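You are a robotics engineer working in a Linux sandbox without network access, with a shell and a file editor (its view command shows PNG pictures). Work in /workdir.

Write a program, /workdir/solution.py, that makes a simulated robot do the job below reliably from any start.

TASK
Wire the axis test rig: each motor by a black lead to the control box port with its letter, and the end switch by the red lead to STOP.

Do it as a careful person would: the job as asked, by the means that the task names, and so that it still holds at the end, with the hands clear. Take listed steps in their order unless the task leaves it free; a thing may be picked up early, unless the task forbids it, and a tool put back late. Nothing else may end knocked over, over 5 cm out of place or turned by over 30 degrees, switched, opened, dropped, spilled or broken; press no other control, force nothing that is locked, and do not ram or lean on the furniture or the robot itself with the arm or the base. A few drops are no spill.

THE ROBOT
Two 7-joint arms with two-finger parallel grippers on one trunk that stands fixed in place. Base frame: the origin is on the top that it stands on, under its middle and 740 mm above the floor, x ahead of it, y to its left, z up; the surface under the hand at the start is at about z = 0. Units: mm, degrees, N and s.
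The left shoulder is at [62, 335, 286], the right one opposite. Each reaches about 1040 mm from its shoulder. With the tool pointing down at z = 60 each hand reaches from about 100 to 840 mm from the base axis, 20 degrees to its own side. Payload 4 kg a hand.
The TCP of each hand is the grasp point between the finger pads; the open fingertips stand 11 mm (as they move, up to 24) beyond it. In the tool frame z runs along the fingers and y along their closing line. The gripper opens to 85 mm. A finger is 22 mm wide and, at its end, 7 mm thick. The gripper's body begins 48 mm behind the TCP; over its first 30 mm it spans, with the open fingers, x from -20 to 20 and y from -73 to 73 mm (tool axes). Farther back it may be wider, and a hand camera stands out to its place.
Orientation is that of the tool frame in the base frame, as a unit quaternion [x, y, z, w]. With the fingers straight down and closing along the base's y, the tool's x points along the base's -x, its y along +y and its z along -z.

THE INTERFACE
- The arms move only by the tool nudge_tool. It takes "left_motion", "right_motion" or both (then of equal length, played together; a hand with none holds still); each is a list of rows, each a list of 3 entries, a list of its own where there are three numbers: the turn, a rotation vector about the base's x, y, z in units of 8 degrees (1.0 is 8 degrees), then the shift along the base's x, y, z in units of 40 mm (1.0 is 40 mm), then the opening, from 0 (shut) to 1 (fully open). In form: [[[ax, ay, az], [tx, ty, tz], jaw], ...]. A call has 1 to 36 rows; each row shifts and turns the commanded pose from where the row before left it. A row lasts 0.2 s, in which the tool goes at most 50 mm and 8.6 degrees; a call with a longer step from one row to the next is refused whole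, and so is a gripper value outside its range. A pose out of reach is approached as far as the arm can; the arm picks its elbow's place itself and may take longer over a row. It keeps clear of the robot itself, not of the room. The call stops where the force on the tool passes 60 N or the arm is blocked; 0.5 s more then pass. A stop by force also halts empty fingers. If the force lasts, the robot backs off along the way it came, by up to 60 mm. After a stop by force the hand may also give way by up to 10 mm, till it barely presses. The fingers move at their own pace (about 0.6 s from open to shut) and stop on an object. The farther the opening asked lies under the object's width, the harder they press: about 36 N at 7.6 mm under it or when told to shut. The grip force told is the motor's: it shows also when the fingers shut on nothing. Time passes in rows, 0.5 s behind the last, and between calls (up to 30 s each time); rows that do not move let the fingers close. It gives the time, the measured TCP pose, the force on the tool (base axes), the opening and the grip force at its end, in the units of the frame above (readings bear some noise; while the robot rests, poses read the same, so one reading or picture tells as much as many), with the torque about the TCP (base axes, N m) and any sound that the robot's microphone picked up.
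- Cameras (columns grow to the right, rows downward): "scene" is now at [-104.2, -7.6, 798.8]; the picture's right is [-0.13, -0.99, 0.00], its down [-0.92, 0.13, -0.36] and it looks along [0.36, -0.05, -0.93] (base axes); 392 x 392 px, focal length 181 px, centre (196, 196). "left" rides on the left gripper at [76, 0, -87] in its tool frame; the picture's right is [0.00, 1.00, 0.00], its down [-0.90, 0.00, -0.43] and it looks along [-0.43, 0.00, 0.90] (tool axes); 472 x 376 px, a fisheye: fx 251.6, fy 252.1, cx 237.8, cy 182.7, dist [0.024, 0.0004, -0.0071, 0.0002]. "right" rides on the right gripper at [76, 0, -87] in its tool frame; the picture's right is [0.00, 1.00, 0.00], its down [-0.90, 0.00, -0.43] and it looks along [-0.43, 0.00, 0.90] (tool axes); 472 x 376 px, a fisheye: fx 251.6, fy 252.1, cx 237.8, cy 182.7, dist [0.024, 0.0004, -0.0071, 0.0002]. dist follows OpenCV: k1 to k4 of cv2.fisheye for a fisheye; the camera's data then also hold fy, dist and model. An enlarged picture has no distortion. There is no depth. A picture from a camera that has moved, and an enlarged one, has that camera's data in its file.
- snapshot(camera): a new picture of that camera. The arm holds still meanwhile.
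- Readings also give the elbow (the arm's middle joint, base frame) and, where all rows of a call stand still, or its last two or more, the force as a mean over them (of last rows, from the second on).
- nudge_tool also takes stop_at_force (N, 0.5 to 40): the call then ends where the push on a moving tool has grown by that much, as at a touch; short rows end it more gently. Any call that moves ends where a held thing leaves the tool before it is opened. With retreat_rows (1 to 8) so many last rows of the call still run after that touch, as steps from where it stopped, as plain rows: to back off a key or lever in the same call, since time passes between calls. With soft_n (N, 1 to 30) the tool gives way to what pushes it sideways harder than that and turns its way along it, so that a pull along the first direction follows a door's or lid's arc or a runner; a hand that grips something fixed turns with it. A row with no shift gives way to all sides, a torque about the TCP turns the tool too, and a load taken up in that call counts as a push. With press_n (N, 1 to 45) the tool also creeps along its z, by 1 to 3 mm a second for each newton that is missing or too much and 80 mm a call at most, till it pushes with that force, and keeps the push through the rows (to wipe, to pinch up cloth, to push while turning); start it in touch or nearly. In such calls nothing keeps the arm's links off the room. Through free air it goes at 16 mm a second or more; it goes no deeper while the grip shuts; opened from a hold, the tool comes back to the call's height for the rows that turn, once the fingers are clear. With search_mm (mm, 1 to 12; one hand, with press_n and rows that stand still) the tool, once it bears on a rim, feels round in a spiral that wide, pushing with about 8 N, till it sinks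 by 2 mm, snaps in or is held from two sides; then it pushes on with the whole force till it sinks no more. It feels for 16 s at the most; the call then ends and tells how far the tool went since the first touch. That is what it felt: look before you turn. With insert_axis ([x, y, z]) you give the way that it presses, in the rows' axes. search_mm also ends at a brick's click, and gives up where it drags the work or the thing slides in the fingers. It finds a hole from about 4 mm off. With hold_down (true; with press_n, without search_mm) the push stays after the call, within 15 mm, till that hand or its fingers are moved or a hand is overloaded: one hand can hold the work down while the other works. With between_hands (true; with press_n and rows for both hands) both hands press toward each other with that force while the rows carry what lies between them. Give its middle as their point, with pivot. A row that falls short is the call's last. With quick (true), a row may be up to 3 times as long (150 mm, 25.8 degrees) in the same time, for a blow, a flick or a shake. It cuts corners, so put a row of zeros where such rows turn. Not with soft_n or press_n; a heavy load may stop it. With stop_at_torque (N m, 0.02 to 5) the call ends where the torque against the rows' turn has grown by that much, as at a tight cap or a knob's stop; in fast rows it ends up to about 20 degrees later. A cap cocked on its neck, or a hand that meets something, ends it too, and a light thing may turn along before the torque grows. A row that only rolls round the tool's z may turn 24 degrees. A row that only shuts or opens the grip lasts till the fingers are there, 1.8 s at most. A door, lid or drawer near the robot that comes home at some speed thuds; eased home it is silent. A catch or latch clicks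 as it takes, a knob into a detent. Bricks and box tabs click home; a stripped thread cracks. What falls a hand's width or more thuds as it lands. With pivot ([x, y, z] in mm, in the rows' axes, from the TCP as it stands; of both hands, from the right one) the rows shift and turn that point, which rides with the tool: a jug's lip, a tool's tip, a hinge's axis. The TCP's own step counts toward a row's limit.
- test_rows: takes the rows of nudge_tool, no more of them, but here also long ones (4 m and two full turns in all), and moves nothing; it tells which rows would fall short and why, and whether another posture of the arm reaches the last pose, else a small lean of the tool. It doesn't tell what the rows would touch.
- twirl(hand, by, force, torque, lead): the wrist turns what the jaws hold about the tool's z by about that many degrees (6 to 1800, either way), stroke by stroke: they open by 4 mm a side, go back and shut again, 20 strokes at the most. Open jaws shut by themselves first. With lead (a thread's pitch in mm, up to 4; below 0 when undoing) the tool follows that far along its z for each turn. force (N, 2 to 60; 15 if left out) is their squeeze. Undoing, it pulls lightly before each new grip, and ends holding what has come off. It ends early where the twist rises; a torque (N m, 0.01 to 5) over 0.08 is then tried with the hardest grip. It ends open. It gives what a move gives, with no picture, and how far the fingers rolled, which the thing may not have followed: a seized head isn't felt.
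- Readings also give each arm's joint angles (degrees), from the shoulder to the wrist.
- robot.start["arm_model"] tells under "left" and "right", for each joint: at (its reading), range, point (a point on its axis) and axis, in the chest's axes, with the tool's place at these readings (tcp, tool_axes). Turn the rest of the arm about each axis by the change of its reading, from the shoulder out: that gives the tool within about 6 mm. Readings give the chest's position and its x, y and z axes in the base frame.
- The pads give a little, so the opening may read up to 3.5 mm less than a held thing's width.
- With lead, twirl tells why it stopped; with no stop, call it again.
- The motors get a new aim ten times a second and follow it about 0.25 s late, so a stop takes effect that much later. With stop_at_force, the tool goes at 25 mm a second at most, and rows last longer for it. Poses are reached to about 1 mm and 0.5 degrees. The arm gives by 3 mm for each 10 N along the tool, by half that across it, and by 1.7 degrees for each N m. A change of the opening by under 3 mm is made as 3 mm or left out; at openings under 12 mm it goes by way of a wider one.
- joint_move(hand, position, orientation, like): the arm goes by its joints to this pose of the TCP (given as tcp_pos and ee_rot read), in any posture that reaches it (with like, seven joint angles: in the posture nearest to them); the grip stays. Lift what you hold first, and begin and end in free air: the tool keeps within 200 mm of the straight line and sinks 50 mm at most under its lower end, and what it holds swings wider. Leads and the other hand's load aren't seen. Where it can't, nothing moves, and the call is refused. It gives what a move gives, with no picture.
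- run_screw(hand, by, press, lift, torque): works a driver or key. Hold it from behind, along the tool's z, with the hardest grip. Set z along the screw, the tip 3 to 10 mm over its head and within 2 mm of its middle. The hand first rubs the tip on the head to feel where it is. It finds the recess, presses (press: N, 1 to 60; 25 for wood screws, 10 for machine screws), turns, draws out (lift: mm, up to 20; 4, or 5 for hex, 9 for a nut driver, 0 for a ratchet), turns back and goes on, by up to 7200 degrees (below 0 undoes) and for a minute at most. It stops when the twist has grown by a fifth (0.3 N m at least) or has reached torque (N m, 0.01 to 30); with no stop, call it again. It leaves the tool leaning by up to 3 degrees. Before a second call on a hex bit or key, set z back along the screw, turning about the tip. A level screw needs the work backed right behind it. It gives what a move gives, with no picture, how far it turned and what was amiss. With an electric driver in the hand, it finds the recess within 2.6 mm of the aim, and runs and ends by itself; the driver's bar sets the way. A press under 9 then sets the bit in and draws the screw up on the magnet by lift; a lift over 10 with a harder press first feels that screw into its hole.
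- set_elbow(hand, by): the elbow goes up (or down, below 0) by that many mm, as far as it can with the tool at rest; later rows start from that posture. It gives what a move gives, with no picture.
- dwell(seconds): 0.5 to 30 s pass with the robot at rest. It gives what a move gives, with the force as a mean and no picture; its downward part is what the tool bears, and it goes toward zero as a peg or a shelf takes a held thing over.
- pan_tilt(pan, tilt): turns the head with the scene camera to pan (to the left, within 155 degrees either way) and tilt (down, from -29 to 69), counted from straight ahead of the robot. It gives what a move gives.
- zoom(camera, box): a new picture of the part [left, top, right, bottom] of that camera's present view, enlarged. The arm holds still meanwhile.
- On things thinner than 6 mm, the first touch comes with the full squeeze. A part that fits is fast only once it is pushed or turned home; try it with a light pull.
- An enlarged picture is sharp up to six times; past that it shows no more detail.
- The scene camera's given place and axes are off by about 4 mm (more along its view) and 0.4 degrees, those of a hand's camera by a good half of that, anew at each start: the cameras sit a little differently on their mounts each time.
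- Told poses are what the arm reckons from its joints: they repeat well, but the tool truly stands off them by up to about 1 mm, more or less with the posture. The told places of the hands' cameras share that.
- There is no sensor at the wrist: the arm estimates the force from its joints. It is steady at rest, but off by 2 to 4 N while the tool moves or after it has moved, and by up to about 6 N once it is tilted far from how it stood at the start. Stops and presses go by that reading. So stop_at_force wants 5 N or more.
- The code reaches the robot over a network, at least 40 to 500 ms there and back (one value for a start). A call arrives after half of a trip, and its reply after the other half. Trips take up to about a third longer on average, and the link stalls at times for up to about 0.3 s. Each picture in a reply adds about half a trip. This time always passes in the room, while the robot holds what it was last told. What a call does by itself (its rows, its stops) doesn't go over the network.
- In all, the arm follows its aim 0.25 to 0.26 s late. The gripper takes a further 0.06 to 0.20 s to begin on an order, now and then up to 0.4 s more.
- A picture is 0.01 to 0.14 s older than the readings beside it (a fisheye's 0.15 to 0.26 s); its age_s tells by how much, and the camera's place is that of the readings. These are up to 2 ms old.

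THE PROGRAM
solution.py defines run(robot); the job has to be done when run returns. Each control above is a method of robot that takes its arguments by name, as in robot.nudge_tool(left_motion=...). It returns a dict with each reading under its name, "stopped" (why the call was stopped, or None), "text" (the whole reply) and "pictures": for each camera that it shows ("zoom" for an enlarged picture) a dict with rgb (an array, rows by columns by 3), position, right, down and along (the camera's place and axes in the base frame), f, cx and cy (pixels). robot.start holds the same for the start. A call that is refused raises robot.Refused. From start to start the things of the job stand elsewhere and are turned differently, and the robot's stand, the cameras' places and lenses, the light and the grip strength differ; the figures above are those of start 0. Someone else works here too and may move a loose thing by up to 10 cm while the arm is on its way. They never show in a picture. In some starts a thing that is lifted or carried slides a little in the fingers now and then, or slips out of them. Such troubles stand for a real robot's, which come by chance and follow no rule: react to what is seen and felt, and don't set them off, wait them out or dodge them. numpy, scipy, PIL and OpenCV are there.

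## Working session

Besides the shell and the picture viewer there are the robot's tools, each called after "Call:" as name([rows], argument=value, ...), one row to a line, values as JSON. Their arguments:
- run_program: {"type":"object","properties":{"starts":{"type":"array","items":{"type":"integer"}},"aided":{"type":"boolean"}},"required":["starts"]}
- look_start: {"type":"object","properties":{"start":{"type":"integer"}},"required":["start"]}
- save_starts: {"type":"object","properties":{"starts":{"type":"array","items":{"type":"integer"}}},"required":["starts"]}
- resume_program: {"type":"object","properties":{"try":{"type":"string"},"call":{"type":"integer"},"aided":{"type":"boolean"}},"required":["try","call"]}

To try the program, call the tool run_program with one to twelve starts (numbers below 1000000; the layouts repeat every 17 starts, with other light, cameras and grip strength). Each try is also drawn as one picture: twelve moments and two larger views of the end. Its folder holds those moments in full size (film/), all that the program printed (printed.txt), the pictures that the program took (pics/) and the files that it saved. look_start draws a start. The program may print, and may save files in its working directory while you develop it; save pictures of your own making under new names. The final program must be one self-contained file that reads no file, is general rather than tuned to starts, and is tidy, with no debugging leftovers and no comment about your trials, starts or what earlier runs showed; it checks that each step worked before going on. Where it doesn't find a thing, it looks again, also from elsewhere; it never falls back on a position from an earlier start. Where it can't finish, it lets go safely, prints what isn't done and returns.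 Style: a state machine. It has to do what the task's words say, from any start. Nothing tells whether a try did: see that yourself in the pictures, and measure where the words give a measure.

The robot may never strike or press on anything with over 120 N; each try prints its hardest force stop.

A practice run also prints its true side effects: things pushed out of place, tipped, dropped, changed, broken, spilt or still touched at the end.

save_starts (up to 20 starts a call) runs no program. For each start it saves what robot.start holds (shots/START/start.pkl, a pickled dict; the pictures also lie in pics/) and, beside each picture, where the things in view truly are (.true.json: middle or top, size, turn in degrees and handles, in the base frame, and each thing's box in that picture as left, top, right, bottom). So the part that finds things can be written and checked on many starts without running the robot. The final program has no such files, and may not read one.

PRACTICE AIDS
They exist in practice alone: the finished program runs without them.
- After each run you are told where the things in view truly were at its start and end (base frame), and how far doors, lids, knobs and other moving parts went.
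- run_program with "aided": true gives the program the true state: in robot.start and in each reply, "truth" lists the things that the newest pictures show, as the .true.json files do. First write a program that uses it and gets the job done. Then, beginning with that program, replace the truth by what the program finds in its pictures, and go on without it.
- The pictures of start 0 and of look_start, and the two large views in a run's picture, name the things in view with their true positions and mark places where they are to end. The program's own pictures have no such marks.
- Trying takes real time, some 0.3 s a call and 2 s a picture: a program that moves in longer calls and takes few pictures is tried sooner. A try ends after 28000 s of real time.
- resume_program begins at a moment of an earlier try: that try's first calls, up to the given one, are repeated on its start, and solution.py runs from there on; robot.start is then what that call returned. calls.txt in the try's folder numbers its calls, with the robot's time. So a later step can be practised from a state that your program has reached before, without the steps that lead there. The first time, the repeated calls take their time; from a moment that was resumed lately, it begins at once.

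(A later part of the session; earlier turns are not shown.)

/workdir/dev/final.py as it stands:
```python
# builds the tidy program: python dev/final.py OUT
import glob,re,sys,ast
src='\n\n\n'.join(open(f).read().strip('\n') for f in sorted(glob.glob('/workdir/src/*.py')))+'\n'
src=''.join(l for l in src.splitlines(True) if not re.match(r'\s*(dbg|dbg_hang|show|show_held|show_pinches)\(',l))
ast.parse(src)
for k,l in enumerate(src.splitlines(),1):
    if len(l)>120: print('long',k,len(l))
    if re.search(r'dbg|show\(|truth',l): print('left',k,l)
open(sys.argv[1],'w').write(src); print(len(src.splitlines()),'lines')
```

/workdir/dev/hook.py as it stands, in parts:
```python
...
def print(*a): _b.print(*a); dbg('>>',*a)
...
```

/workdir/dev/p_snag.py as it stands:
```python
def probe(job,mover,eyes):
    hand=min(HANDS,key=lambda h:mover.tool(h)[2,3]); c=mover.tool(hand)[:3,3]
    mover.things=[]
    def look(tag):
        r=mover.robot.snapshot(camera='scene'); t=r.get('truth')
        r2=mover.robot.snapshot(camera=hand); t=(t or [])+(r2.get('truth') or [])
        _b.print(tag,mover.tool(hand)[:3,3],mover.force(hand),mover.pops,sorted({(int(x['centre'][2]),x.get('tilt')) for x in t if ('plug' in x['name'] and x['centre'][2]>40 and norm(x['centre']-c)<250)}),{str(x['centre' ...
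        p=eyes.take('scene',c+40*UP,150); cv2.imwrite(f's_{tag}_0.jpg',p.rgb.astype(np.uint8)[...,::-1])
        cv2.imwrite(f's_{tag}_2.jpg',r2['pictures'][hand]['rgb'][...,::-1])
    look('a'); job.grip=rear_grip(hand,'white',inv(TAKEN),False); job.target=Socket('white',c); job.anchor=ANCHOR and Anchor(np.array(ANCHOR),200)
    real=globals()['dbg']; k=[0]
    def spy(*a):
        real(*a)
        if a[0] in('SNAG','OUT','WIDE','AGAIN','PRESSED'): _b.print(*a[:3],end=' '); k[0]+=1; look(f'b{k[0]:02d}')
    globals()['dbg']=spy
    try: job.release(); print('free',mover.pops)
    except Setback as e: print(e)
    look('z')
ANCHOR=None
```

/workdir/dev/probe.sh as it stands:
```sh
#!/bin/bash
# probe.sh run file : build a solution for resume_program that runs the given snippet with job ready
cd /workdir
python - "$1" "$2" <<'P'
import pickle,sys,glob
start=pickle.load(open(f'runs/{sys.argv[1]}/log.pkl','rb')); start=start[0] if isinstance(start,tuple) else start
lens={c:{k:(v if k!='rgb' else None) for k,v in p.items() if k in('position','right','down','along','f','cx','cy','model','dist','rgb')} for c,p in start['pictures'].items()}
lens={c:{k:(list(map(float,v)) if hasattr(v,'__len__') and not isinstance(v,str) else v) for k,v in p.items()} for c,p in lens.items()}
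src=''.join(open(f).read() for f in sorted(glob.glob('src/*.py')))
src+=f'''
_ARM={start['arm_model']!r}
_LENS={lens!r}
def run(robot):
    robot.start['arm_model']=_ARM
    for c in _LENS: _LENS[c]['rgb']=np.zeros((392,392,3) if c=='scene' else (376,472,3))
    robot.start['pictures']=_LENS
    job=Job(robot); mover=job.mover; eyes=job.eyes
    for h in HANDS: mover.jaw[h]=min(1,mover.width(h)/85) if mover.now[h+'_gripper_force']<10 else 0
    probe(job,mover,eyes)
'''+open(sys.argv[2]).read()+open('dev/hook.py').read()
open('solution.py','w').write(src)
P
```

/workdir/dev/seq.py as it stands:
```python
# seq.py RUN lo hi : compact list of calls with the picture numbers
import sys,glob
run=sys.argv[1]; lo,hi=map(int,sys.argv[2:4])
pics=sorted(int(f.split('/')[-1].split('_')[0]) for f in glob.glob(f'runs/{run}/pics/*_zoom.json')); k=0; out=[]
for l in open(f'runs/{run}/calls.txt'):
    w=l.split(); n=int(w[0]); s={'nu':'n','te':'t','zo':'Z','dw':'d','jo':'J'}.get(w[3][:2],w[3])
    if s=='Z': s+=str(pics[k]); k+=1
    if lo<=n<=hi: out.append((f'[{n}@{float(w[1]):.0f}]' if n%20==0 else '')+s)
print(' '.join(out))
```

Call:
resume_program(try="039_start212", call=574, aided=true)

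```text
start 212: the program ran to its end; ended at 1294 s after 38 calls; force stops 0; side effects: none; picture: runs/051_start212/film.png
truly, at the start (base frame, mm): black motor lead middle [445.0, 130.0, 12.0]; motor plug middle [420.0, 226.0, 6.0], turned 174.0 degrees; motor plug middle [460.0, 226.0, 6.0], turned 133.0 degrees; black motor lead middle [532.0, 46.0, 14.0]; motor plug middle [494.0, 137.0, 6.0], turned -167.0 degrees; motor plug middle [534.0, 142.0, 6.0], turned 139.0 degrees; black motor lead middle [-15.0, -176.0, 8.0]; motor plug middle [71.0, -208.0, 6.0], turned 138.0 degrees; motor plug middle [51.0, -244.0, 6.0], turned -62.0 degrees; red switch lead middle [336.0, 8.0, 13.0]; switch plug middle [323.0, 106.0, 6.0], turned 176.0 degrees; switch plug middle [363.0, 101.0, 6.0], turned 135.0 degrees; axis test rig middle [192.0, 108.0, 34.0], turned -88.0 degrees; yellow towel middle [247.0, 556.0, 19.0], its own corners [[304.0, 503.0, 1.0], [344.0, 577.0, 1.0], [125.0, 589.0, 1.0], [178.0, 426.0, 1.0]], 27% lying open
truly, at the end (base frame, mm): black motor lead middle [216.0, 23.0, 108.0]; motor plug middle [261.0, 80.0, 67.0], turned -90.0 degrees; motor plug middle [175.0, 72.0, 79.0], turned -86.0 degrees; black motor lead middle [225.0, 178.0, 165.0]; motor plug middle [259.0, 140.0, 67.0], turned -87.0 degrees; motor plug middle [171.0, 215.0, 79.0], turned 92.0 degrees; black motor lead middle [317.0, 161.0, 67.0]; motor plug middle [257.0, 200.0, 67.0], turned -88.0 degrees; motor plug middle [404.0, 64.0, 7.0], turned -57.0 degrees; red switch lead middle [341.0, 6.0, 4.0]; switch plug middle [329.0, 105.0, 9.0], turned 173.0 degrees; switch plug middle [370.0, 98.0, 10.0], turned 160.0 degrees; axis test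 rig middle [192.0, 108.0, 34.0], turned -88.0 degrees; yellow towel middle [247.0, 556.0, 19.0], its own corners [[304.0, 503.0, 1.0], [344.0, 577.0, 1.0], [125.0, 589.0, 1.0], [178.0, 426.0, 1.0]], 27% lying open; orange terminal plug middle [312.0, 716.0, 18.0], turned -90.0 degrees; memory stick middle [268.0, 716.0, 28.0], turned -90.0 degrees
a [259.5 199.7  93.1] [0.4 4.3 0.4] 0 [(67, 1), (79, 0), (79, 4)] {'[192.0, 108.0, 34.0]'}
SNAG [199.8 195.2 135.2] b01 [199.8 195.2 150.2] [-0.8  0.7 -5.3] 0 [(67, 1), (79, 0), (79, 4)] {'[192.0, 108.0, 34.0]'}
WIDE [ 0.1  1.5 -0.2] b02 [199.8 195.7 129. ] [ 0.1  1.5 -0.2] 0 [(67, 1), (79, 0), (79, 4)] {'[192.0, 108.0, 34.0]'}
OUT 90 True b03 [193.9 307.4 151.8] [-1.2  1.9  0.3] 0 [(67, 0), (67, 1), (79, 0), (79, 3)] {'[192.0, 108.0, 34.0]'}
free 0
z [216.7 241.2 283.9] [-1.2  1.5 -1.4] 0 [(67, 0), (67, 1), (79, 0), (79, 3)] {'[192.0, 108.0, 34.0]'}
cpu 0.2 calls 38 MB 105
```

```bash
cd /workdir && sed -i 's/^ANCHOR=.*/ANCHOR=(290,185,95)/' dev/p_snag.py && bash dev/probe.sh 045_start222 dev/p_snag.py; python dev/seq.py 039_start207 150 260 | fold -w 200; python - <<'E'
import re
for run in ['runs/039_start207','runs/039_start205','runs/039_start210','runs/039_start214','runs/045_start224']:
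    L=[l.split() for l in open(run+'/calls.txt')]; s=''.join(w[3][0] for w in L); t=[float(w[1]) for w in L]
    print(run,[(L[m.end()-2][0],f"{t[m.end()-2]-t[m.end()-3]:.1f}/{t[m.end()]-t[m.end()-1]:.1f}") for m in re.finditer('zzn{1,2}dn+t',s)])
E
```

```text
n t d Z181 n n n n n t [160@302]n n t n d Z194 Z195 n n n n t n d Z204 Z205 n t n t [180@341]n n t n d Z217 Z218 n n n d Z223 Z224 n d n n n n n [200@384]n n n t n n n n t n n t n n d Z249 Z250 Z251 Z
252 Z253 [220@412]Z254 J n d Z259 n d Z262 n t n t d Z268 n n n n n t [240@464]n t d Z279 n d Z282 n n t n d Z289 Z290 n n n n t n [260@506]d
runs/039_start207 [('128', '4.7/6.9'), ('202', '2.0/1.3'), ('290', '4.7/6.8'), ('359', '5.0/0.2'), ('641', '4.7/6.7'), ('785', '5.9/6.3'), ('940', '4.8/6.9'), ('1007', '4.5/7.5')]
runs/039_start205 [('137', '4.7/6.7'), ('208', '5.5/5.9'), ('420', '4.7/7.1'), ('499', '6.1/5.6'), ('622', '4.7/6.9'), ('758', '3.4/2.3'), ('1039', '4.7/7.5'), ('1190', '4.4/7.6')]
runs/039_start210 [('198', '4.6/6.8'), ('263', '5.5/6.2'), ('344', '4.5/6.8'), ('413', '3.0/7.4'), ('496', '4.5/6.8'), ('565', '5.0/6.2'), ('760', '4.6/6.6'), ('837', '4.3/2.1')]
runs/039_start214 [('132', '4.6/6.6'), ('198', '5.6/6.4'), ('278', '4.6/6.7'), ('382', '6.1/0.1'), ('540', '4.6/6.6'), ('620', '6.2/6.3'), ('703', '4.6/6.5'), ('780', '4.3/1.9')]
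runs/045_start224 [('131', '4.5/6.5'), ('200', '5.6/6.2'), ('280', '4.6/6.7'), ('411', '6.0/6.2'), ('727', '1.8/1.1'), ('884', '4.6/2.8'), ('961', '5.0/6.2'), ('1115', '4.6/6.7'), ('1183', '3.3/3.5')]
```

Call:
resume_program(try="045_start222", call=202, aided=true)

```text
start 222: the program ran to its end; ended at 451 s after 28 calls; force stops 0; side effects: none; picture: runs/052_start222/film.png
truly, at the start (base frame, mm): black motor lead middle [49.0, 176.0, 17.0]; motor plug middle [77.0, 83.0, 6.0], turned -123.0 degrees; motor plug middle [38.0, 86.0, 6.0], turned 117.0 degrees; black motor lead middle [-31.0, 189.0, 17.0]; motor plug middle [-9.0, 95.0, 6.0], turned 10.0 degrees; black motor lead middle [475.0, 512.0, 5.0]; motor plug middle [385.0, 477.0, 6.0], turned 145.0 degrees; motor plug middle [377.0, 515.0, 6.0], turned 149.0 degrees; red switch lead middle [173.0, 21.0, 11.0]; switch plug middle [156.0, -6.0, 6.0], turned 68.0 degrees; switch plug middle [118.0, 8.0, 6.0], turned 57.0 degrees; orange t-shirt middle [256.0, 693.0, 30.0], its own corners (two of the hem, then the upper outer ends) [[235.0, 616.0, 2.0], [284.0, 682.0, 5.0], [341.0, 681.0, 1.0], [166.0, 638.0, 1.0]], the middle of its top edge [280.0, 791.0, 9.0], 18% lying open; axis test rig middle [364.0, 182.0, 34.0], turned 112.0 degrees; folded orange t-shirt middle [401.0, 913.0, 31.0], turned 91.0 degrees; folded orange t-shirt middle [395.0, 906.0, 10.0], turned 89.0 degrees
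truly, at the end (base frame, mm): black motor lead middle [49.0, 176.0, 17.0]; motor plug middle [77.0, 83.0, 6.0], turned -123.0 degrees; motor plug middle [38.0, 86.0, 6.0], turned 117.0 degrees; black motor lead middle [-31.0, 189.0, 17.0]; motor plug middle [-9.0, 95.0, 6.0], turned 10.0 degrees; motor plug middle [-49.0, 95.0, 6.0], turned -62.0 degrees; black motor lead middle [350.0, 240.0, 91.0]; motor plug middle [368.0, 222.0, 79.0], turned 113.0 degrees; motor plug middle [290.0, 185.0, 67.0], turned -67.0 degrees; red switch lead middle [173.0, 21.0, 11.0]; switch plug middle [156.0, -6.0, 6.0], turned 68.0 degrees; switch plug middle [118.0, 8.0, 6.0], turned 57.0 degrees; axis test rig middle [364.0, 182.0, 34.0], turned 112.0 degrees; red fuse middle [272.0, -518.0, 16.0], turned 90.0 degrees; blue fuse middle [272.0, -466.0, 16.0], turned 90.0 degrees; memory stick middle [232.0, -466.0, 28.0], turned 90.0 degrees
a [366.3 224.2 103.6] [ 1.1 -1.1 -0.1] 0 [(67, 1), (79, 1)] {'[364.0, 182.0, 34.0]'}
AGAIN left 16.0 b01 [366.8 224.4 104.8] [1.2 0.  1. ] 0 [(67, 1), (79, 1)] {'[364.0, 182.0, 34.0]'}
PRESSED [-0.   0.   0.2] [-5.   2.1 23.1] b02 [366.4 224.2 103.5] [-3.6  2.1 23.7] 0 [(67, 1), (79, 0)] {'[364.0, 182.0, 34.0]'}
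free 0
z [366.5 224.9 281.4] [ 0.7 -0.9 -1.1] 0 [(67, 0), (79, 0)] {'[364.0, 182.0, 34.0]'}
cpu 0.2 calls 28 MB 105
```

```bash
cd /workdir && sed -i 's/^ANCHOR=.*/ANCHOR=(268,14,95)/' dev/p_snag.py && (ls runs/039_start207/log.pkl || cp runs/045_start222/log.pkl /tmp/x.pkl)
```

```text
runs/039_start207/log.pkl
```

Call:
save_starts(starts=[207,224])

```text
shots/207: start.pkl, pics/000_scene.true.json, pics/000_right.true.json, pics/000_left.true.json
shots/224: start.pkl, pics/000_scene.true.json, pics/000_right.true.json, pics/000_left.true.json
```

```bash
cd /workdir && cp shots/207/start.pkl runs/039_start207/log.pkl && cp shots/224/start.pkl runs/045_start224/log.pkl && bash dev/probe.sh 039_start207 dev/p_snag.py
```

```text
(no output)
```

Call:
resume_program(try="039_start207", call=200, aided=true)

```text
start 207: the program ran to its end; ended at 429 s after 28 calls; force stops 0; side effects: none; picture: runs/054_start207/film.png
truly, at the start (base frame, mm): black motor lead middle [466.0, -12.0, 5.0]; motor plug middle [424.0, 77.0, 6.0], turned 172.0 degrees; motor plug middle [463.0, 85.0, 6.0], turned 143.0 degrees; black motor lead middle [503.0, 7.0, 11.0]; motor plug middle [504.0, 106.0, 6.0], turned 124.0 degrees; motor plug middle [542.0, 95.0, 6.0], turned 117.0 degrees; black motor lead middle [6.0, -234.0, 5.0]; motor plug middle [84.0, -201.0, 6.0], turned 80.0 degrees; motor plug middle [101.0, -237.0, 6.0], turned 6.0 degrees; red switch lead middle [347.0, 47.0, 16.0]; switch plug middle [344.0, 131.0, 6.0], turned 177.0 degrees; switch plug middle [384.0, 127.0, 6.0], turned -5.0 degrees; axis test rig middle [196.0, 37.0, 34.0], turned -85.0 degrees
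truly, at the end (base frame, mm): black motor lead middle [179.0, -8.0, 93.0]; motor plug middle [267.0, 14.0, 67.0], turned -86.0 degrees; motor plug middle [181.0, 0.0, 79.0], turned 95.0 degrees; black motor lead middle [440.0, 53.0, 10.0]; motor plug middle [506.0, 122.0, 6.0], turned 79.0 degrees; motor plug middle [530.0, 94.0, 6.0], turned 72.0 degrees; black motor lead middle [6.0, -234.0, 5.0]; motor plug middle [84.0, -201.0, 6.0], turned 80.0 degrees; motor plug middle [101.0, -237.0, 6.0], turned 6.0 degrees; red switch lead middle [347.0, 47.0, 16.0]; switch plug middle [344.0, 131.0, 6.0], turned 177.0 degrees; switch plug middle [384.0, 127.0, 6.0], turned -5.0 degrees; axis test rig middle [196.0, 37.0, 34.0], turned -85.0 degrees; orange t-shirt middle [245.0, -493.0, 30.0], its own corners (two of the hem, then the upper outer ends) [[266.0, -416.0, 2.0], [216.0, -482.0, 5.0], [159.0, -481.0, 1.0], [334.0, -438.0, 1.0]], the middle of its top edge [220.0, -591.0, 9.0], 18% lying open
a [182.1  -1.2 100.5] [-1.2 -1.6  2. ] 0 [(67, 0), (79, 0)] {'[196.0, 37.0, 34.0]'}
AGAIN left 15.9 b01 [181.8  -0.2 100.8] [2.2 0.3 0.2] 0 [(67, 0), (79, 1)] {'[196.0, 37.0, 34.0]'}
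PRESSED [ 0.3  0.6 -0.6] [-1.2  7.2 24.9] b02 [182.1  -0.3 100.5] [-0.2  6.  24.5] 0 [(67, 0), (79, 0)] {'[196.0, 37.0, 34.0]'}
free 0
z [181.5  -0.2 281.7] [ 0.2  0.5 -0.4] 0 [(67, 1), (79, 4)] {'[196.0, 37.0, 34.0]'}
cpu 0.2 calls 28 MB 105
```

```bash
cd /workdir && python dev/final.py solution.py && python dev/lint.py solution.py && diff dev/solution_045.py solution.py; cp solution.py dev/solution_055.py; rm -rf dev/src_055; cp -r src dev/src_055
```

```text
2361 lines
attrs never read set()
attrs unknown set()
393c393
<     def back_off(self, hand, guard=GUARD):
---
>     def back_off(self, hand, speed=5, guard=GUARD):
398c398
<         return self.attempt(hand, [self.freest(hand, self.ways_up(start))], 5, guard) or not self.now["stopped"]
---
>         return self.attempt(hand, [self.freest(hand, self.ways_up(start))], speed, guard) or not self.now["stopped"]
1652a1653,1654
> CREEP = 2  # mm in a row for a hand that a cord may have caught, so that it stops before it pulls hard
> OVER_PLUGS = 125  # at this height of the TCP the fingertips are clear of the seated plugs
2213a2216,2220
>         self.unload(hand, idle)
>         return height
> 
>     def unload(self, hand, idle):
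>         """Raises a hand that presses a plug, until it bears on it no more."""
2215c2222
<             load = (mover.force(hand) - idle)[2]
---
>             load = (self.mover.force(hand) - idle)[2]
2217,2218c2224
<                 mover.send(hand, [[[0, 0, 0], [0, 0, 2 * GIVE * load / 40], 0]])
<         return height
---
>                 self.mover.send(hand, [[[0, 0, 0], [0, 0, 2 * GIVE * load / 40], 0]])
2276c2282,2283
<         aside, out = side_path(mover.tool(hand))
---
>         seat = mover.tool(hand)
>         aside, out = side_path(seat)
2278c2285,2286
<         mover.attempt(hand, [aside, moved(out, away)], 4, 7)
---
>         if not mover.attempt(hand, [aside, moved(out, away)], CREEP, 7) and mover.now["stopped"]:
>             self.press_again(hand, seat)
2281a2290,2300
>     def press_again(self, hand, seat):
>         """Goes back to a plug whose cord has jammed in a finger and drawn it askew, and presses it upright."""
>         mover, stand = self.mover, [[[0, 0, 0], [0, 0, 0], 0]] * 10
>         if mover.attempt(hand, [seat], CREEP, 7):
>             mover.rest()
>             idle = mover.force(hand)
>             mover.send(hand, stand, soft_n=5)
>             mover.send(hand, stand, press_n=25, insert_axis=[0, 0, -1])
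>             self.unload(hand, idle)
>             mover.set_jaw(hand, OPENING)
> 
2283,2284c2302,2304
<         """Raises a hand. Where a cord has hooked over a knuckle, the hand sinks until it is slack and backs
<         out of the loop with that knuckle lowered; it tries each side in turn."""
---
>         """Raises a hand. Where a cord holds it back, the hand sinks until that is slack and opens wide, which
>         frees a cord that is jammed in a finger. If the cord is hooked over a knuckle instead, the hand makes
>         itself slim and backs out of the loop with that knuckle lowered; it tries each side in turn."""
2286c2306
<         if mover.back_off(hand, 6):
---
>         if mover.back_off(hand, CREEP, 6):
2288a2309,2315
>         slim = 12 if slack[2, 3] > OVER_PLUGS else max(28, mover.width(hand))
>         mover.attempt(hand, [moved(slack, -7 * UP)], 5, 7)
>         mover.set_jaw(hand, OPENING)
>         if mover.back_off(hand, CREEP, 6):
>             return
>         mover.attempt(hand, [slack], 5, 7)
>         mover.set_jaw(hand, slim)
2294,2295c2321,2322
<             free = mover.attempt(hand, [out], 5, 6)
<             if free and mover.back_off(hand, 6):
---
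>             free = mover.attempt(hand, [out], CREEP, 6)
>             if free and mover.back_off(hand, CREEP, 6):
```

Call:
run_program(starts=[227,228,229,230,231,215])

```text
start 227: the program ran to its end; ended at 3023 s after 1309 calls; force stops 0; side effects: none; picture: runs/055_start227/film.png
truly, at the start (base frame, mm): black motor lead middle [437.0, 83.0, 7.0]; motor plug middle [417.0, 171.0, 6.0], turned 156.0 degrees; motor plug middle [457.0, 176.0, 6.0], turned 71.0 degrees; black motor lead middle [552.0, -8.0, 4.0]; motor plug middle [497.0, 72.0, 6.0], turned 68.0 degrees; motor plug middle [534.0, 89.0, 6.0], turned 74.0 degrees; black motor lead middle [74.0, -174.0, 3.0]; motor plug middle [166.0, -151.0, 6.0], turned -174.0 degrees; motor plug middle [171.0, -190.0, 6.0], turned 37.0 degrees; red switch lead middle [351.0, 45.0, 8.0]; switch plug middle [342.0, 103.0, 6.0], turned -88.0 degrees; switch plug middle [382.0, 105.0, 6.0], turned 34.0 degrees; axis test rig middle [185.0, 72.0, 34.0], turned -79.0 degrees
truly, at the end (base frame, mm): black motor lead middle [190.0, 80.0, 102.0]; motor plug middle [174.0, 34.0, 79.0], turned -78.0 degrees; motor plug middle [258.0, 55.0, 67.0], turned -77.0 degrees; black motor lead middle [206.0, 59.0, 102.0]; motor plug middle [235.0, 173.0, 67.0], turned 100.0 degrees; motor plug middle [188.0, -37.0, 79.0], turned -80.0 degrees; black motor lead middle [202.0, 164.0, 115.0]; motor plug middle [147.0, 175.0, 79.0], turned -80.0 degrees; motor plug middle [247.0, 114.0, 68.0], turned -79.0 degrees; red switch lead middle [224.0, 42.0, 107.0]; switch plug middle [269.0, -4.0, 67.0], turned 102.0 degrees; switch plug middle [151.0, 103.0, 61.0], turned -79.0 degrees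; orange t-shirt middle [245.0, -493.0, 30.0], its own corners (two of the hem, then the upper outer ends) [[266.0, -416.0, 2.0], [216.0, -482.0, 5.0], [159.0, -481.0, 1.0], [334.0, -438.0, 1.0]], the middle of its top edge [220.0, -591.0, 9.0], 18% lying open; yellow towel middle [247.0, 506.0, 19.0], its own corners [[304.0, 453.0, 1.0], [344.0, 527.0, 1.0], [125.0, 539.0, 1.0], [177.0, 376.0, 1.0]], 27% lying open; orange terminal plug middle [312.0, 666.0, 18.0], turned -90.0 degrees; memory stick middle [268.0, 666.0, 28.0], turned -90.0 degrees
carry: the arm can't take the plug to the socket
pick_up: the plug has been moved
fetch: the fingers missed the stray lead
pick_up: the plug has been moved
carry: the arm can't take the plug to the socket
hand_over: the plug is not to be made out in the fingers
carry: the arm can't take the plug to the socket
All leads are wired.

start 228: the program ran to its end; ended at 2335 s after 931 calls; force stops 0; side effects: none; picture: runs/055_start228/film.png
truly, at the start (base frame, mm): black motor lead middle [450.0, 257.0, 15.0]; motor plug middle [441.0, 325.0, 6.0], turned -158.0 degrees; motor plug middle [481.0, 328.0, 6.0], turned -60.0 degrees; black motor lead middle [573.0, 120.0, 4.0]; motor plug middle [514.0, 197.0, 6.0], turned 72.0 degrees; motor plug middle [549.0, 216.0, 6.0], turned 80.0 degrees; black motor lead middle [0.0, -119.0, 12.0]; motor plug middle [77.0, -162.0, 6.0], turned 16.0 degrees; motor plug middle [54.0, -196.0, 6.0], turned -90.0 degrees; red switch lead middle [363.0, 201.0, 10.0]; switch plug middle [303.0, 266.0, 6.0], turned -72.0 degrees; switch plug middle [341.0, 279.0, 6.0], turned 110.0 degrees; axis test rig middle [178.0, 52.0, 34.0], turned -83.0 degrees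; yellow towel middle [247.0, 606.0, 19.0], its own corners [[304.0, 553.0, 1.0], [344.0, 627.0, 1.0], [125.0, 639.0, 1.0], [177.0, 476.0, 1.0]], 27% lying open
truly, at the end (base frame, mm): black motor lead middle [163.0, 52.0, 86.0]; motor plug middle [248.0, 31.0, 67.0], turned -84.0 degrees; motor plug middle [165.0, 15.0, 79.0], turned -85.0 degrees; black motor lead middle [184.0, 89.0, 116.0]; motor plug middle [242.0, 91.0, 67.0], turned -85.0 degrees; motor plug middle [148.0, 158.0, 79.0], turned -83.0 degrees; black motor lead middle [215.0, 46.0, 111.0]; motor plug middle [234.0, 150.0, 67.0], turned 96.0 degrees; motor plug middle [174.0, -57.0, 79.0], turned -83.0 degrees; red switch lead middle [203.0, 48.0, 105.0]; switch plug middle [146.0, 85.0, 61.0], turned -83.0 degrees; switch plug middle [257.0, -28.0, 67.0], turned 96.0 degrees; orange t-shirt middle [245.0, -393.0, 30.0], its own corners (two of the hem, then the upper outer ends) [[266.0, -316.0, 2.0], [216.0, -382.0, 5.0], [159.0, -381.0, 1.0], [334.0, -338.0, 1.0]], the middle of its top edge [220.0, -491.0, 9.0], 18% lying open; yellow towel middle [247.0, 606.0, 19.0], its own corners [[304.0, 553.0, 1.0], [344.0, 627.0, 1.0], [125.0, 639.0, 1.0], [177.0, 476.0, 1.0]], 27% lying open; orange terminal plug middle [312.0, 766.0, 18.0], turned -90.0 degrees; memory stick middle [268.0, 766.0, 28.0], turned -90.0 degrees
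All leads are wired.

start 229: the program ran to its end; ended at 1704 s after 798 calls; force stops 0; side effects: none; picture: runs/055_start229/film.png
truly, at the start (base frame, mm): black motor lead middle [445.0, 130.0, 12.0]; motor plug middle [420.0, 226.0, 6.0], turned 174.0 degrees; motor plug middle [460.0, 226.0, 6.0], turned 133.0 degrees; black motor lead middle [532.0, 46.0, 14.0]; motor plug middle [494.0, 137.0, 6.0], turned -167.0 degrees; motor plug middle [534.0, 142.0, 6.0], turned 139.0 degrees; black motor lead middle [-15.0, -176.0, 8.0]; motor plug middle [71.0, -208.0, 6.0], turned 138.0 degrees; motor plug middle [51.0, -244.0, 6.0], turned -62.0 degrees; red switch lead middle [336.0, 8.0, 13.0]; switch plug middle [323.0, 106.0, 6.0], turned 176.0 degrees; switch plug middle [363.0, 101.0, 6.0], turned 135.0 degrees; axis test rig middle [192.0, 108.0, 34.0], turned -88.0 degrees
truly, at the end (base frame, mm): black motor lead middle [228.0, 43.0, 120.0]; motor plug middle [261.0, 81.0, 67.0], turned -90.0 degrees; motor plug middle [175.0, 71.0, 79.0], turned -90.0 degrees; black motor lead middle [194.0, 145.0, 113.0]; motor plug middle [170.0, 215.0, 79.0], turned 91.0 degrees; motor plug middle [259.0, 141.0, 67.0], turned -88.0 degrees; black motor lead middle [224.0, 110.0, 125.0]; motor plug middle [257.0, 200.0, 67.0], turned 91.0 degrees; motor plug middle [177.0, 0.0, 79.0], turned -89.0 degrees; red switch lead middle [202.0, 78.0, 131.0]; switch plug middle [163.0, 143.0, 61.0], turned 92.0 degrees; switch plug middle [263.0, 21.0, 67.0], turned -87.0 degrees; orange t-shirt middle [245.0, -443.0, 30.0], its own corners (two of the hem, then the upper outer ends) [[266.0, -366.0, 2.0], [216.0, -432.0, 5.0], [159.0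, -431.0, 1.0], [334.0, -388.0, 1.0]], the middle of its top edge [220.0, -542.0, 9.0], 18% lying open; yellow towel middle [247.0, 556.0, 19.0], its own corners [[304.0, 503.0, 1.0], [344.0, 577.0, 1.0], [125.0, 589.0, 1.0], [178.0, 426.0, 1.0]], 27% lying open; orange terminal plug middle [312.0, 716.0, 18.0], turned -90.0 degrees; memory stick middle [268.0, 716.0, 28.0], turned -90.0 degrees
All leads are wired.

start 230: the program ran to its end; ended at 2291 s after 985 calls; force stops 0; side effects: none; picture: runs/055_start230/film.png
truly, at the start (base frame, mm): black motor lead middle [96.0, -166.0, 12.0]; black motor lead middle [-27.0, -183.0, 16.0]; black motor lead middle [309.0, 166.0, 15.0]; motor plug middle [228.0, 121.0, 6.0], turned 151.0 degrees; motor plug middle [211.0, 157.0, 6.0], turned 122.0 degrees; red switch lead middle [165.0, -211.0, 17.0]; switch plug middle [162.0, -260.0, 6.0], turned -14.0 degrees; switch plug middle [122.0, -254.0, 6.0], turned -145.0 degrees; axis test rig middle [345.0, -158.0, 34.0], turned 119.0 degrees; yellow towel middle [253.0, -606.0, 19.0], its own corners [[196.0, -553.0, 1.0], [156.0, -627.0, 1.0], [375.0, -639.0, 1.0], [322.0, -476.0, 1.0]], 27% lying open
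truly, at the end (base frame, mm): black motor lead middle [362.0, -207.0, 89.0]; motor plug middle [413.0, -245.0, 79.0], turned 119.0 degrees; motor plug middle [300.0, -217.0, 67.0], turned -60.0 degrees; black motor lead middle [328.0, -179.0, 115.0]; motor plug middle [329.0, -270.0, 67.0], turned -60.0 degrees; motor plug middle [310.0, -55.0, 79.0], turned 117.0 degrees; black motor lead middle [258.0, -130.0, 103.0]; motor plug middle [271.0, -164.0, 67.0], turned 118.0 degrees; motor plug middle [344.0, -118.0, 79.0], turned 117.0 degrees; red switch lead middle [323.0, -100.0, 105.0]; switch plug middle [387.0, -177.0, 61.0], turned -61.0 degrees; switch plug middle [243.0, -112.0, 67.0], turned -64.0 degrees; folded orange t-shirt middle [401.0, 613.0, 31.0], turned 91.0 degrees; folded orange t-shirt middle [395.0, 606.0, 10.0], turned 89.0 degrees; orange t-shirt middle [256.0, 393.0, 30.0], its own corners (two of the hem, then the upper outer ends) [[235.0, 316.0, 2.0], [284.0, 382.0, 5.0], [341.0, 381.0, 1.0], [166.0, 338.0, 1.0]], the middle of its top edge [280.0, 491.0, 9.0], 18% lying open; yellow towel middle [253.0, -606.0, 19.0], its own corners [[196.0, -553.0, 1.0], [156.0, -627.0, 1.0], [375.0, -639.0, 1.0], [322.0, -476.0, 1.0]], 27% lying open
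All leads are wired.

start 231: the program ran to its end; ended at 2215 s after 928 calls; force stops 0; side effects: none; picture: runs/055_start231/film.png
truly, at the start (base frame, mm): black motor lead middle [385.0, 130.0, 6.0]; motor plug middle [370.0, 226.0, 6.0], turned 68.0 degrees; motor plug middle [410.0, 226.0, 6.0], turned 46.0 degrees; black motor lead middle [437.0, 176.0, 5.0]; motor plug middle [443.0, 274.0, 6.0], turned -10.0 degrees; motor plug middle [481.0, 263.0, 6.0], turned 51.0 degrees; black motor lead middle [42.0, -194.0, 8.0]; motor plug middle [131.0, -210.0, 6.0], turned 49.0 degrees; motor plug middle [121.0, -249.0, 6.0], turned -34.0 degrees; red switch lead middle [321.0, 157.0, 5.0]; switch plug middle [288.0, 248.0, 6.0], turned 50.0 degrees; switch plug middle [327.0, 255.0, 6.0], turned 50.0 degrees; axis test rig middle [172.0, 19.0, 34.0], turned -87.0 degrees
truly, at the end (base frame, mm): black motor lead middle [220.0, 2.0, 130.0]; motor plug middle [161.0, -89.0, 79.0], turned -87.0 degrees; motor plug middle [235.0, 113.0, 67.0], turned -87.0 degrees; black motor lead middle [159.0, -15.0, 79.0]; motor plug middle [241.0, -7.0, 67.0], turned -89.0 degrees; motor plug middle [157.0, -17.0, 79.0], turned 91.0 degrees; black motor lead middle [226.0, 124.0, 110.0]; motor plug middle [238.0, 53.0, 67.0], turned 95.0 degrees; motor plug middle [150.0, 127.0, 79.0], turned 93.0 degrees; red switch lead middle [210.0, 24.0, 92.0]; switch plug middle [142.0, 54.0, 61.0], turned -87.0 degrees; switch plug middle [245.0, -67.0, 67.0], turned 93.0 degrees; orange t-shirt middle [195.0, -443.0, 30.0], its own corners (two of the hem, then the upper outer ends) [[216.0, -366.0, 2.0], [166.0, -432.0, 5.0], [109.0, -431.0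, 1.0], [284.0, -388.0, 1.0]], the middle of its top edge [170.0, -541.0, 9.0], 18% lying open; yellow towel middle [197.0, 556.0, 19.0], its own corners [[254.0, 503.0, 1.0], [294.0, 577.0, 1.0], [75.0, 589.0, 1.0], [127.0, 426.0, 1.0]], 27% lying open; orange terminal plug middle [262.0, 716.0, 18.0], turned -90.0 degrees; black terminal plug middle [304.0, 742.0, 18.0], turned -90.0 degrees
pick_up: the left arm did not arrive (stopped in row 3 (left hand): the held thing left the tool; the commanded pose is now the measured one)
hand_over: the plug is not to be made out in the fingers
All leads are wired.

start 215: the program ran to its end; ended at 1715 s after 705 calls; force stops 0; side effects: none; picture: runs/055_start215/film.png
truly, at the start (base frame, mm): black motor lead middle [433.0, 193.0, 7.0]; motor plug middle [417.0, 288.0, 6.0], turned -5.0 degrees; motor plug middle [457.0, 288.0, 6.0], turned 51.0 degrees; black motor lead middle [518.0, 170.0, 6.0]; motor plug middle [509.0, 266.0, 6.0], turned 40.0 degrees; motor plug middle [548.0, 264.0, 6.0], turned 41.0 degrees; black motor lead middle [46.0, -198.0, 4.0]; motor plug middle [132.0, -153.0, 6.0], turned -26.0 degrees; motor plug middle [144.0, -191.0, 6.0], turned -23.0 degrees; red switch lead middle [364.0, 109.0, 5.0]; switch plug middle [359.0, 206.0, 6.0], turned 30.0 degrees; switch plug middle [398.0, 201.0, 6.0], turned 26.0 degrees; axis test rig middle [213.0, 56.0, 34.0], turned -100.0 degrees; orange t-shirt middle [245.0, -393.0, 30.0], its own corners (two of the hem, then the upper outer ends) [[266.0, -316.0, 2.0], [216.0, -382.0, 5.0], [159.0, -381.0, 1.0], [334.0, -338.0, 1.0]], the middle of its top edge [220.0, -492.0, 9.0], 18% lying open
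truly, at the end (base frame, mm): black motor lead middle [231.0, -20.0, 127.0]; motor plug middle [275.0, 14.0, 67.0], turned -101.0 degrees; motor plug middle [189.0, 23.0, 79.0], turned -98.0 degrees; black motor lead middle [223.0, 97.0, 97.0]; motor plug middle [214.0, 165.0, 79.0], turned 81.0 degrees; motor plug middle [285.0, 74.0, 67.0], turned -100.0 degrees; black motor lead middle [223.0, 59.0, 110.0]; motor plug middle [177.0, -47.0, 79.0], turned -100.0 degrees; motor plug middle [296.0, 133.0, 67.0], turned -100.0 degrees; red switch lead middle [252.0, 32.0, 100.0]; switch plug middle [192.0, 96.0, 61.0], turned 80.0 degrees; switch plug middle [265.0, -45.0, 67.0], turned -101.0 degrees; orange t-shirt middle [245.0, -393.0, 30.0], its own corners (two of the hem, then the upper outer ends) [[266.0, -316.0, 2.0], [216.0, -382.0, 5.0], [159.0, -381.0, 1.0], [334.0, -338.0, 1.0]], the middle of its top edge [220.0, -492.0, 9.0], 18% lying open; yellow towel middle [247.0, 606.0, 19.0], its own corners [[304.0, 553.0, 1.0], [344.0, 627.0, 1.0], [125.0, 639.0, 1.0], [178.0, 476.0, 1.0]], 27% lying open; orange terminal plug middle [312.0, 766.0, 18.0], turned -90.0 degrees; memory stick middle [268.0, 766.0, 28.0], turned -90.0 degrees
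All leads are wired.
```

Call:
run_program(starts=[216,217,218,219,220])

```text
start 216: the program ran to its end; ended at 1746 s after 712 calls; force stops 0; side effects: none; picture: runs/056_start216/film.png
truly, at the start (base frame, mm): black motor lead middle [436.0, 80.0, 5.0]; motor plug middle [420.0, 176.0, 6.0], turned 45.0 degrees; motor plug middle [460.0, 176.0, 6.0], turned 49.0 degrees; black motor lead middle [519.0, -19.0, 6.0]; motor plug middle [491.0, 73.0, 6.0], turned 51.0 degrees; motor plug middle [530.0, 79.0, 6.0], turned 47.0 degrees; black motor lead middle [174.0, -165.0, 4.0]; motor plug middle [265.0, -200.0, 6.0], turned -78.0 degrees; motor plug middle [244.0, -234.0, 6.0], turned -71.0 degrees; red switch lead middle [378.0, 9.0, 5.0]; switch plug middle [358.0, 103.0, 6.0], turned 37.0 degrees; switch plug middle [398.0, 105.0, 6.0], turned 44.0 degrees; axis test rig middle [204.0, 47.0, 34.0], turned -85.0 degrees
truly, at the end (base frame, mm): black motor lead middle [240.0, -22.0, 126.0]; motor plug middle [274.0, 24.0, 67.0], turned -85.0 degrees; motor plug middle [190.0, 10.0, 79.0], turned -83.0 degrees; black motor lead middle [197.0, 84.0, 96.0]; motor plug middle [268.0, 84.0, 67.0], turned -87.0 degrees; motor plug middle [176.0, 153.0, 79.0], turned -85.0 degrees; black motor lead middle [196.0, 45.0, 96.0]; motor plug middle [263.0, 143.0, 67.0], turned -86.0 degrees; motor plug middle [196.0, -62.0, 79.0], turned 97.0 degrees; red switch lead middle [250.0, 26.0, 139.0]; switch plug middle [173.0, 80.0, 61.0], turned 95.0 degrees; switch plug middle [280.0, -36.0, 67.0], turned -84.0 degrees; orange t-shirt middle [245.0, -493.0, 30.0], its own corners (two of the hem, then the upper outer ends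) [[266.0, -416.0, 2.0], [216.0, -482.0, 5.0], [159.0, -481.0, 1.0], [334.0, -438.0, 1.0]], the middle of its top edge [220.0, -591.0, 9.0], 18% lying open; yellow towel middle [247.0, 506.0, 19.0], its own corners [[304.0, 453.0, 1.0], [344.0, 527.0, 1.0], [125.0, 539.0, 1.0], [177.0, 376.0, 1.0]], 27% lying open; orange terminal plug middle [312.0, 666.0, 18.0], turned -90.0 degrees; memory stick middle [268.0, 666.0, 28.0], turned -90.0 degrees
All leads are wired.

start 217: the program ran to its end; ended at 3431 s after 1362 calls; force stops 0; side effects: none; picture: runs/056_start217/film.png
truly, at the start (base frame, mm): black motor lead middle [443.0, 181.0, 14.0]; motor plug middle [420.0, 276.0, 6.0], turned -177.0 degrees; motor plug middle [460.0, 276.0, 6.0], turned 131.0 degrees; black motor lead middle [475.0, 126.0, 9.0]; motor plug middle [490.0, 215.0, 6.0], turned 139.0 degrees; motor plug middle [529.0, 206.0, 6.0], turned 51.0 degrees; black motor lead middle [95.0, -185.0, 12.0]; motor plug middle [161.0, -126.0, 6.0], turned 166.0 degrees; motor plug middle [185.0, -159.0, 6.0], turned -29.0 degrees; red switch lead middle [308.0, 272.0, 12.0]; switch plug middle [338.0, 353.0, 6.0], turned 157.0 degrees; switch plug middle [376.0, 338.0, 6.0], turned 40.0 degrees; axis test rig middle [202.0, 81.0, 34.0], turned -77.0 degrees; yellow towel middle [247.0, 606.0, 19.0], its own corners [[304.0, 553.0, 1.0], [344.0, 627.0, 1.0], [125.0, 639.0, 1.0], [178.0, 476.0, 1.0]], 27% lying open
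truly, at the end (base frame, mm): black motor lead middle [256.0, 10.0, 105.0]; motor plug middle [277.0, 68.0, 67.0], turned -80.0 degrees; motor plug middle [195.0, 44.0, 79.0], turned -78.0 degrees; black motor lead middle [203.0, 119.0, 75.0]; motor plug middle [164.0, 184.0, 79.0], turned -78.0 degrees; motor plug middle [265.0, 127.0, 67.0], turned -80.0 degrees; black motor lead middle [262.0, 85.0, 96.0]; motor plug middle [210.0, -26.0, 79.0], turned -76.0 degrees; motor plug middle [252.0, 186.0, 68.0], turned 100.0 degrees; red switch lead middle [203.0, 65.0, 86.0]; switch plug middle [169.0, 113.0, 61.0], turned -78.0 degrees; switch plug middle [289.0, 10.0, 68.0], turned -77.0 degrees; orange t-shirt middle [245.0, -393.0, 30.0], its own corners (two of the hem, then the upper outer ends) [[266.0, -316.0, 2.0], [216.0, -382.0, 5.0], [159.0, -381.0, 1.0], [334.0, -338.0, 1.0]], the middle of its top edge [220.0, -492.0, 9.0], 18% lying open; yellow towel middle [247.0, 606.0, 19.0], its own corners [[304.0, 553.0, 1.0], [344.0, 627.0, 1.0], [125.0, 639.0, 1.0], [178.0, 476.0, 1.0]], 27% lying open; orange terminal plug middle [312.0, 766.0, 18.0], turned -90.0 degrees; memory stick middle [268.0, 766.0, 28.0], turned -90.0 degrees
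hand_over: the plug slipped out of the fingers
measure: there is no plug where one was seen
pick_up: the left arm did not arrive (stopped in row 2 (left hand): the held thing left the tool; the commanded pose is now the measured one)
All leads are wired.

start 218: the program ran to its end; ended at 1963 s after 843 calls; force stops 0; side effects: none; picture: runs/056_start218/film.png
truly, at the start (base frame, mm): black motor lead middle [414.0, 25.0, 10.0]; motor plug middle [425.0, 123.0, 6.0], turned 153.0 degrees; motor plug middle [463.0, 108.0, 6.0], turned 70.0 degrees; black motor lead middle [499.0, 112.0, 5.0]; motor plug middle [468.0, 207.0, 6.0], turned -44.0 degrees; motor plug middle [508.0, 209.0, 6.0], turned 64.0 degrees; black motor lead middle [165.0, -240.0, 9.0]; motor plug middle [245.0, -281.0, 6.0], turned 29.0 degrees; motor plug middle [224.0, -315.0, 6.0], turned -57.0 degrees; red switch lead middle [345.0, 158.0, 5.0]; switch plug middle [333.0, 256.0, 6.0], turned 35.0 degrees; switch plug middle [373.0, 252.0, 6.0], turned 45.0 degrees; axis test rig middle [191.0, 4.0, 34.0], turned -100.0 degrees; orange t-shirt middle [245.0, -493.0, 30.0], its own corners (two of the hem, then the upper outer ends) [[266.0, -416.0, 2.0], [216.0, -482.0, 5.0], [159.0, -481.0, 1.0], [334.0, -438.0, 1.0]], the middle of its top edge [220.0, -591.0, 9.0], 18% lying open
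truly, at the end (base frame, mm): black motor lead middle [188.0, -60.0, 94.0]; motor plug middle [252.0, -36.0, 68.0], turned -100.0 degrees; motor plug middle [167.0, -28.0, 79.0], turned -101.0 degrees; black motor lead middle [239.0, 43.0, 152.0]; motor plug middle [192.0, 114.0, 79.0], turned 82.0 degrees; motor plug middle [263.0, 23.0, 67.0], turned -101.0 degrees; black motor lead middle [218.0, -16.0, 86.0]; motor plug middle [156.0, -99.0, 79.0], turned 79.0 degrees; motor plug middle [273.0, 82.0, 67.0], turned 79.0 degrees; red switch lead middle [223.0, -18.0, 109.0]; switch plug middle [170.0, 45.0, 61.0], turned 81.0 degrees; switch plug middle [243.0, -95.0, 67.0], turned -100.0 degrees; orange t-shirt middle [245.0, -493.0, 30.0], its own corners (two of the hem, then the upper outer ends) [[266.0, -416.0, 2.0], [216.0, -482.0, 5.0], [159.0, -481.0, 1.0], [334.0, -438.0, 1.0]], the middle of its top edge [220.0, -591.0, 9.0], 18% lying open; yellow towel middle [247.0, 506.0, 19.0], its own corners [[304.0, 453.0, 1.0], [344.0, 527.0, 1.0], [125.0, 539.0, 1.0], [177.0, 376.0, 1.0]], 27% lying open; orange terminal plug middle [312.0, 666.0, 18.0], turned -90.0 degrees; memory stick middle [268.0, 666.0, 28.0], turned -90.0 degrees
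All leads are wired.

start 219: the program ran to its end; ended at 1525 s after 779 calls; force stops 0; side effects: none; picture: runs/056_start219/film.png
truly, at the start (base frame, mm): black motor lead middle [443.0, 181.0, 6.0]; motor plug middle [416.0, 273.0, 6.0], turned 51.0 degrees; motor plug middle [455.0, 278.0, 6.0], turned 45.0 degrees; black motor lead middle [502.0, 164.0, 19.0]; motor plug middle [512.0, 258.0, 6.0], turned -173.0 degrees; motor plug middle [551.0, 249.0, 6.0], turned 111.0 degrees; black motor lead middle [145.0, -220.0, 16.0]; motor plug middle [208.0, -170.0, 6.0], turned 177.0 degrees; motor plug middle [228.0, -205.0, 6.0], turned -103.0 degrees; red switch lead middle [343.0, 78.0, 5.0]; switch plug middle [327.0, 174.0, 6.0], turned 34.0 degrees; switch plug middle [367.0, 174.0, 6.0], turned 39.0 degrees; axis test rig middle [167.0, 56.0, 34.0], turned -85.0 degrees; orange t-shirt middle [245.0, -393.0, 30.0], its own corners (two of the hem, then the upper outer ends) [[266.0, -316.0, 2.0], [216.0, -382.0, 5.0], [159.0, -381.0, 1.0], [334.0, -338.0, 1.0]], the middle of its top edge [220.0, -491.0, 9.0], 18% lying open
truly, at the end (base frame, mm): black motor lead middle [183.0, 66.0, 95.0]; motor plug middle [148.0, 134.0, 79.0], turned 94.0 degrees; motor plug middle [239.0, 62.0, 67.0], turned -86.0 degrees; black motor lead middle [198.0, -67.0, 125.0]; motor plug middle [157.0, -10.0, 79.0], turned 95.0 degrees; motor plug middle [242.0, 1.0, 67.0], turned -87.0 degrees; black motor lead middle [197.0, 22.0, 107.0]; motor plug middle [235.0, 121.0, 67.0], turned 93.0 degrees; motor plug middle [162.0, -81.0, 79.0], turned 93.0 degrees; red switch lead middle [191.0, 20.0, 103.0]; switch plug middle [142.0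, 62.0, 61.0], turned -88.0 degrees; switch plug middle [246.0, -58.0, 67.0], turned 94.0 degrees; orange t-shirt middle [245.0, -393.0, 30.0], its own corners (two of the hem, then the upper outer ends) [[266.0, -316.0, 2.0], [216.0, -382.0, 5.0], [159.0, -381.0, 1.0], [334.0, -338.0, 1.0]], the middle of its top edge [220.0, -491.0, 9.0], 18% lying open; yellow towel middle [247.0, 606.0, 19.0], its own corners [[304.0, 553.0, 1.0], [344.0, 627.0, 1.0], [125.0, 639.0, 1.0], [177.0, 476.0, 1.0]], 27% lying open; orange terminal plug middle [312.0, 766.0, 18.0], turned -90.0 degrees; memory stick middle [268.0, 766.0, 28.0], turned -90.0 degrees
All leads are wired.

start 220: the program ran to its end; ended at 1951 s after 803 calls; force stops 0; side effects: none; picture: runs/056_start220/film.png
truly, at the start (base frame, mm): black motor lead middle [439.0, 124.0, 6.0]; motor plug middle [418.0, 218.0, 6.0], turned 45.0 degrees; motor plug middle [458.0, 220.0, 6.0], turned 46.0 degrees; black motor lead middle [530.0, 118.0, 5.0]; motor plug middle [500.0, 210.0, 6.0], turned 52.0 degrees; motor plug middle [540.0, 215.0, 6.0], turned 56.0 degrees; black motor lead middle [56.0, -228.0, 4.0]; motor plug middle [132.0, -168.0, 6.0], turned -17.0 degrees; motor plug middle [151.0, -204.0, 6.0], turned -11.0 degrees; red switch lead middle [307.0, 287.0, 10.0]; switch plug middle [296.0, 374.0, 6.0], turned -176.0 degrees; switch plug middle [337.0, 376.0, 6.0], turned 0.0 degrees; axis test rig middle [195.0, 88.0, 34.0], turned -74.0 degrees; orange t-shirt middle [245.0, -393.0, 30.0], its own corners (two of the hem, then the upper outer ends) [[266.0, -316.0, 2.0], [216.0, -382.0, 5.0], [159.0, -381.0, 1.0], [334.0, -338.0, 1.0]], the middle of its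 top edge [220.0, -492.0, 9.0], 18% lying open
truly, at the end (base frame, mm): black motor lead middle [235.0, 24.0, 108.0]; motor plug middle [268.0, 78.0, 67.0], turned -75.0 degrees; motor plug middle [188.0, 48.0, 79.0], turned -73.0 degrees; black motor lead middle [207.0, 86.0, 115.0]; motor plug middle [236.0, 193.0, 67.0], turned 106.0 degrees; motor plug middle [208.0, -20.0, 79.0], turned 105.0 degrees; black motor lead middle [196.0, 118.0, 107.0]; motor plug middle [252.0, 136.0, 67.0], turned -76.0 degrees; motor plug middle [149.0, 187.0, 79.0], turned -73.0 degrees; red switch lead middle [200.0, 81.0, 97.0]; switch plug middle [284.0, 21.0, 67.0], turned -74.0 degrees; switch plug middle [159.0, 115.0, 61.0], turned -74.0 degrees; orange t-shirt middle [245.0, -393.0, 30.0], its own corners (two of the hem, then the upper outer ends) [[266.0, -316.0, 2.0], [216.0, -382.0, 5.0], [159.0, -381.0, 1.0], [334.0, -338.0, 1.0]], the middle of its top edge [220.0, -492.0, 9.0], 18% lying open; yellow towel middle [247.0, 606.0, 19.0], its own corners [[304.0, 553.0, 1.0], [344.0, 627.0, 1.0], [125.0, 639.0, 1.0], [178.0, 476.0, 1.0]], 27% lying open; orange terminal plug middle [312.0, 766.0, 18.0], turned -90.0 degrees; memory stick middle [268.0, 766.0, 28.0], turned -90.0 degrees
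All leads are wired.
```

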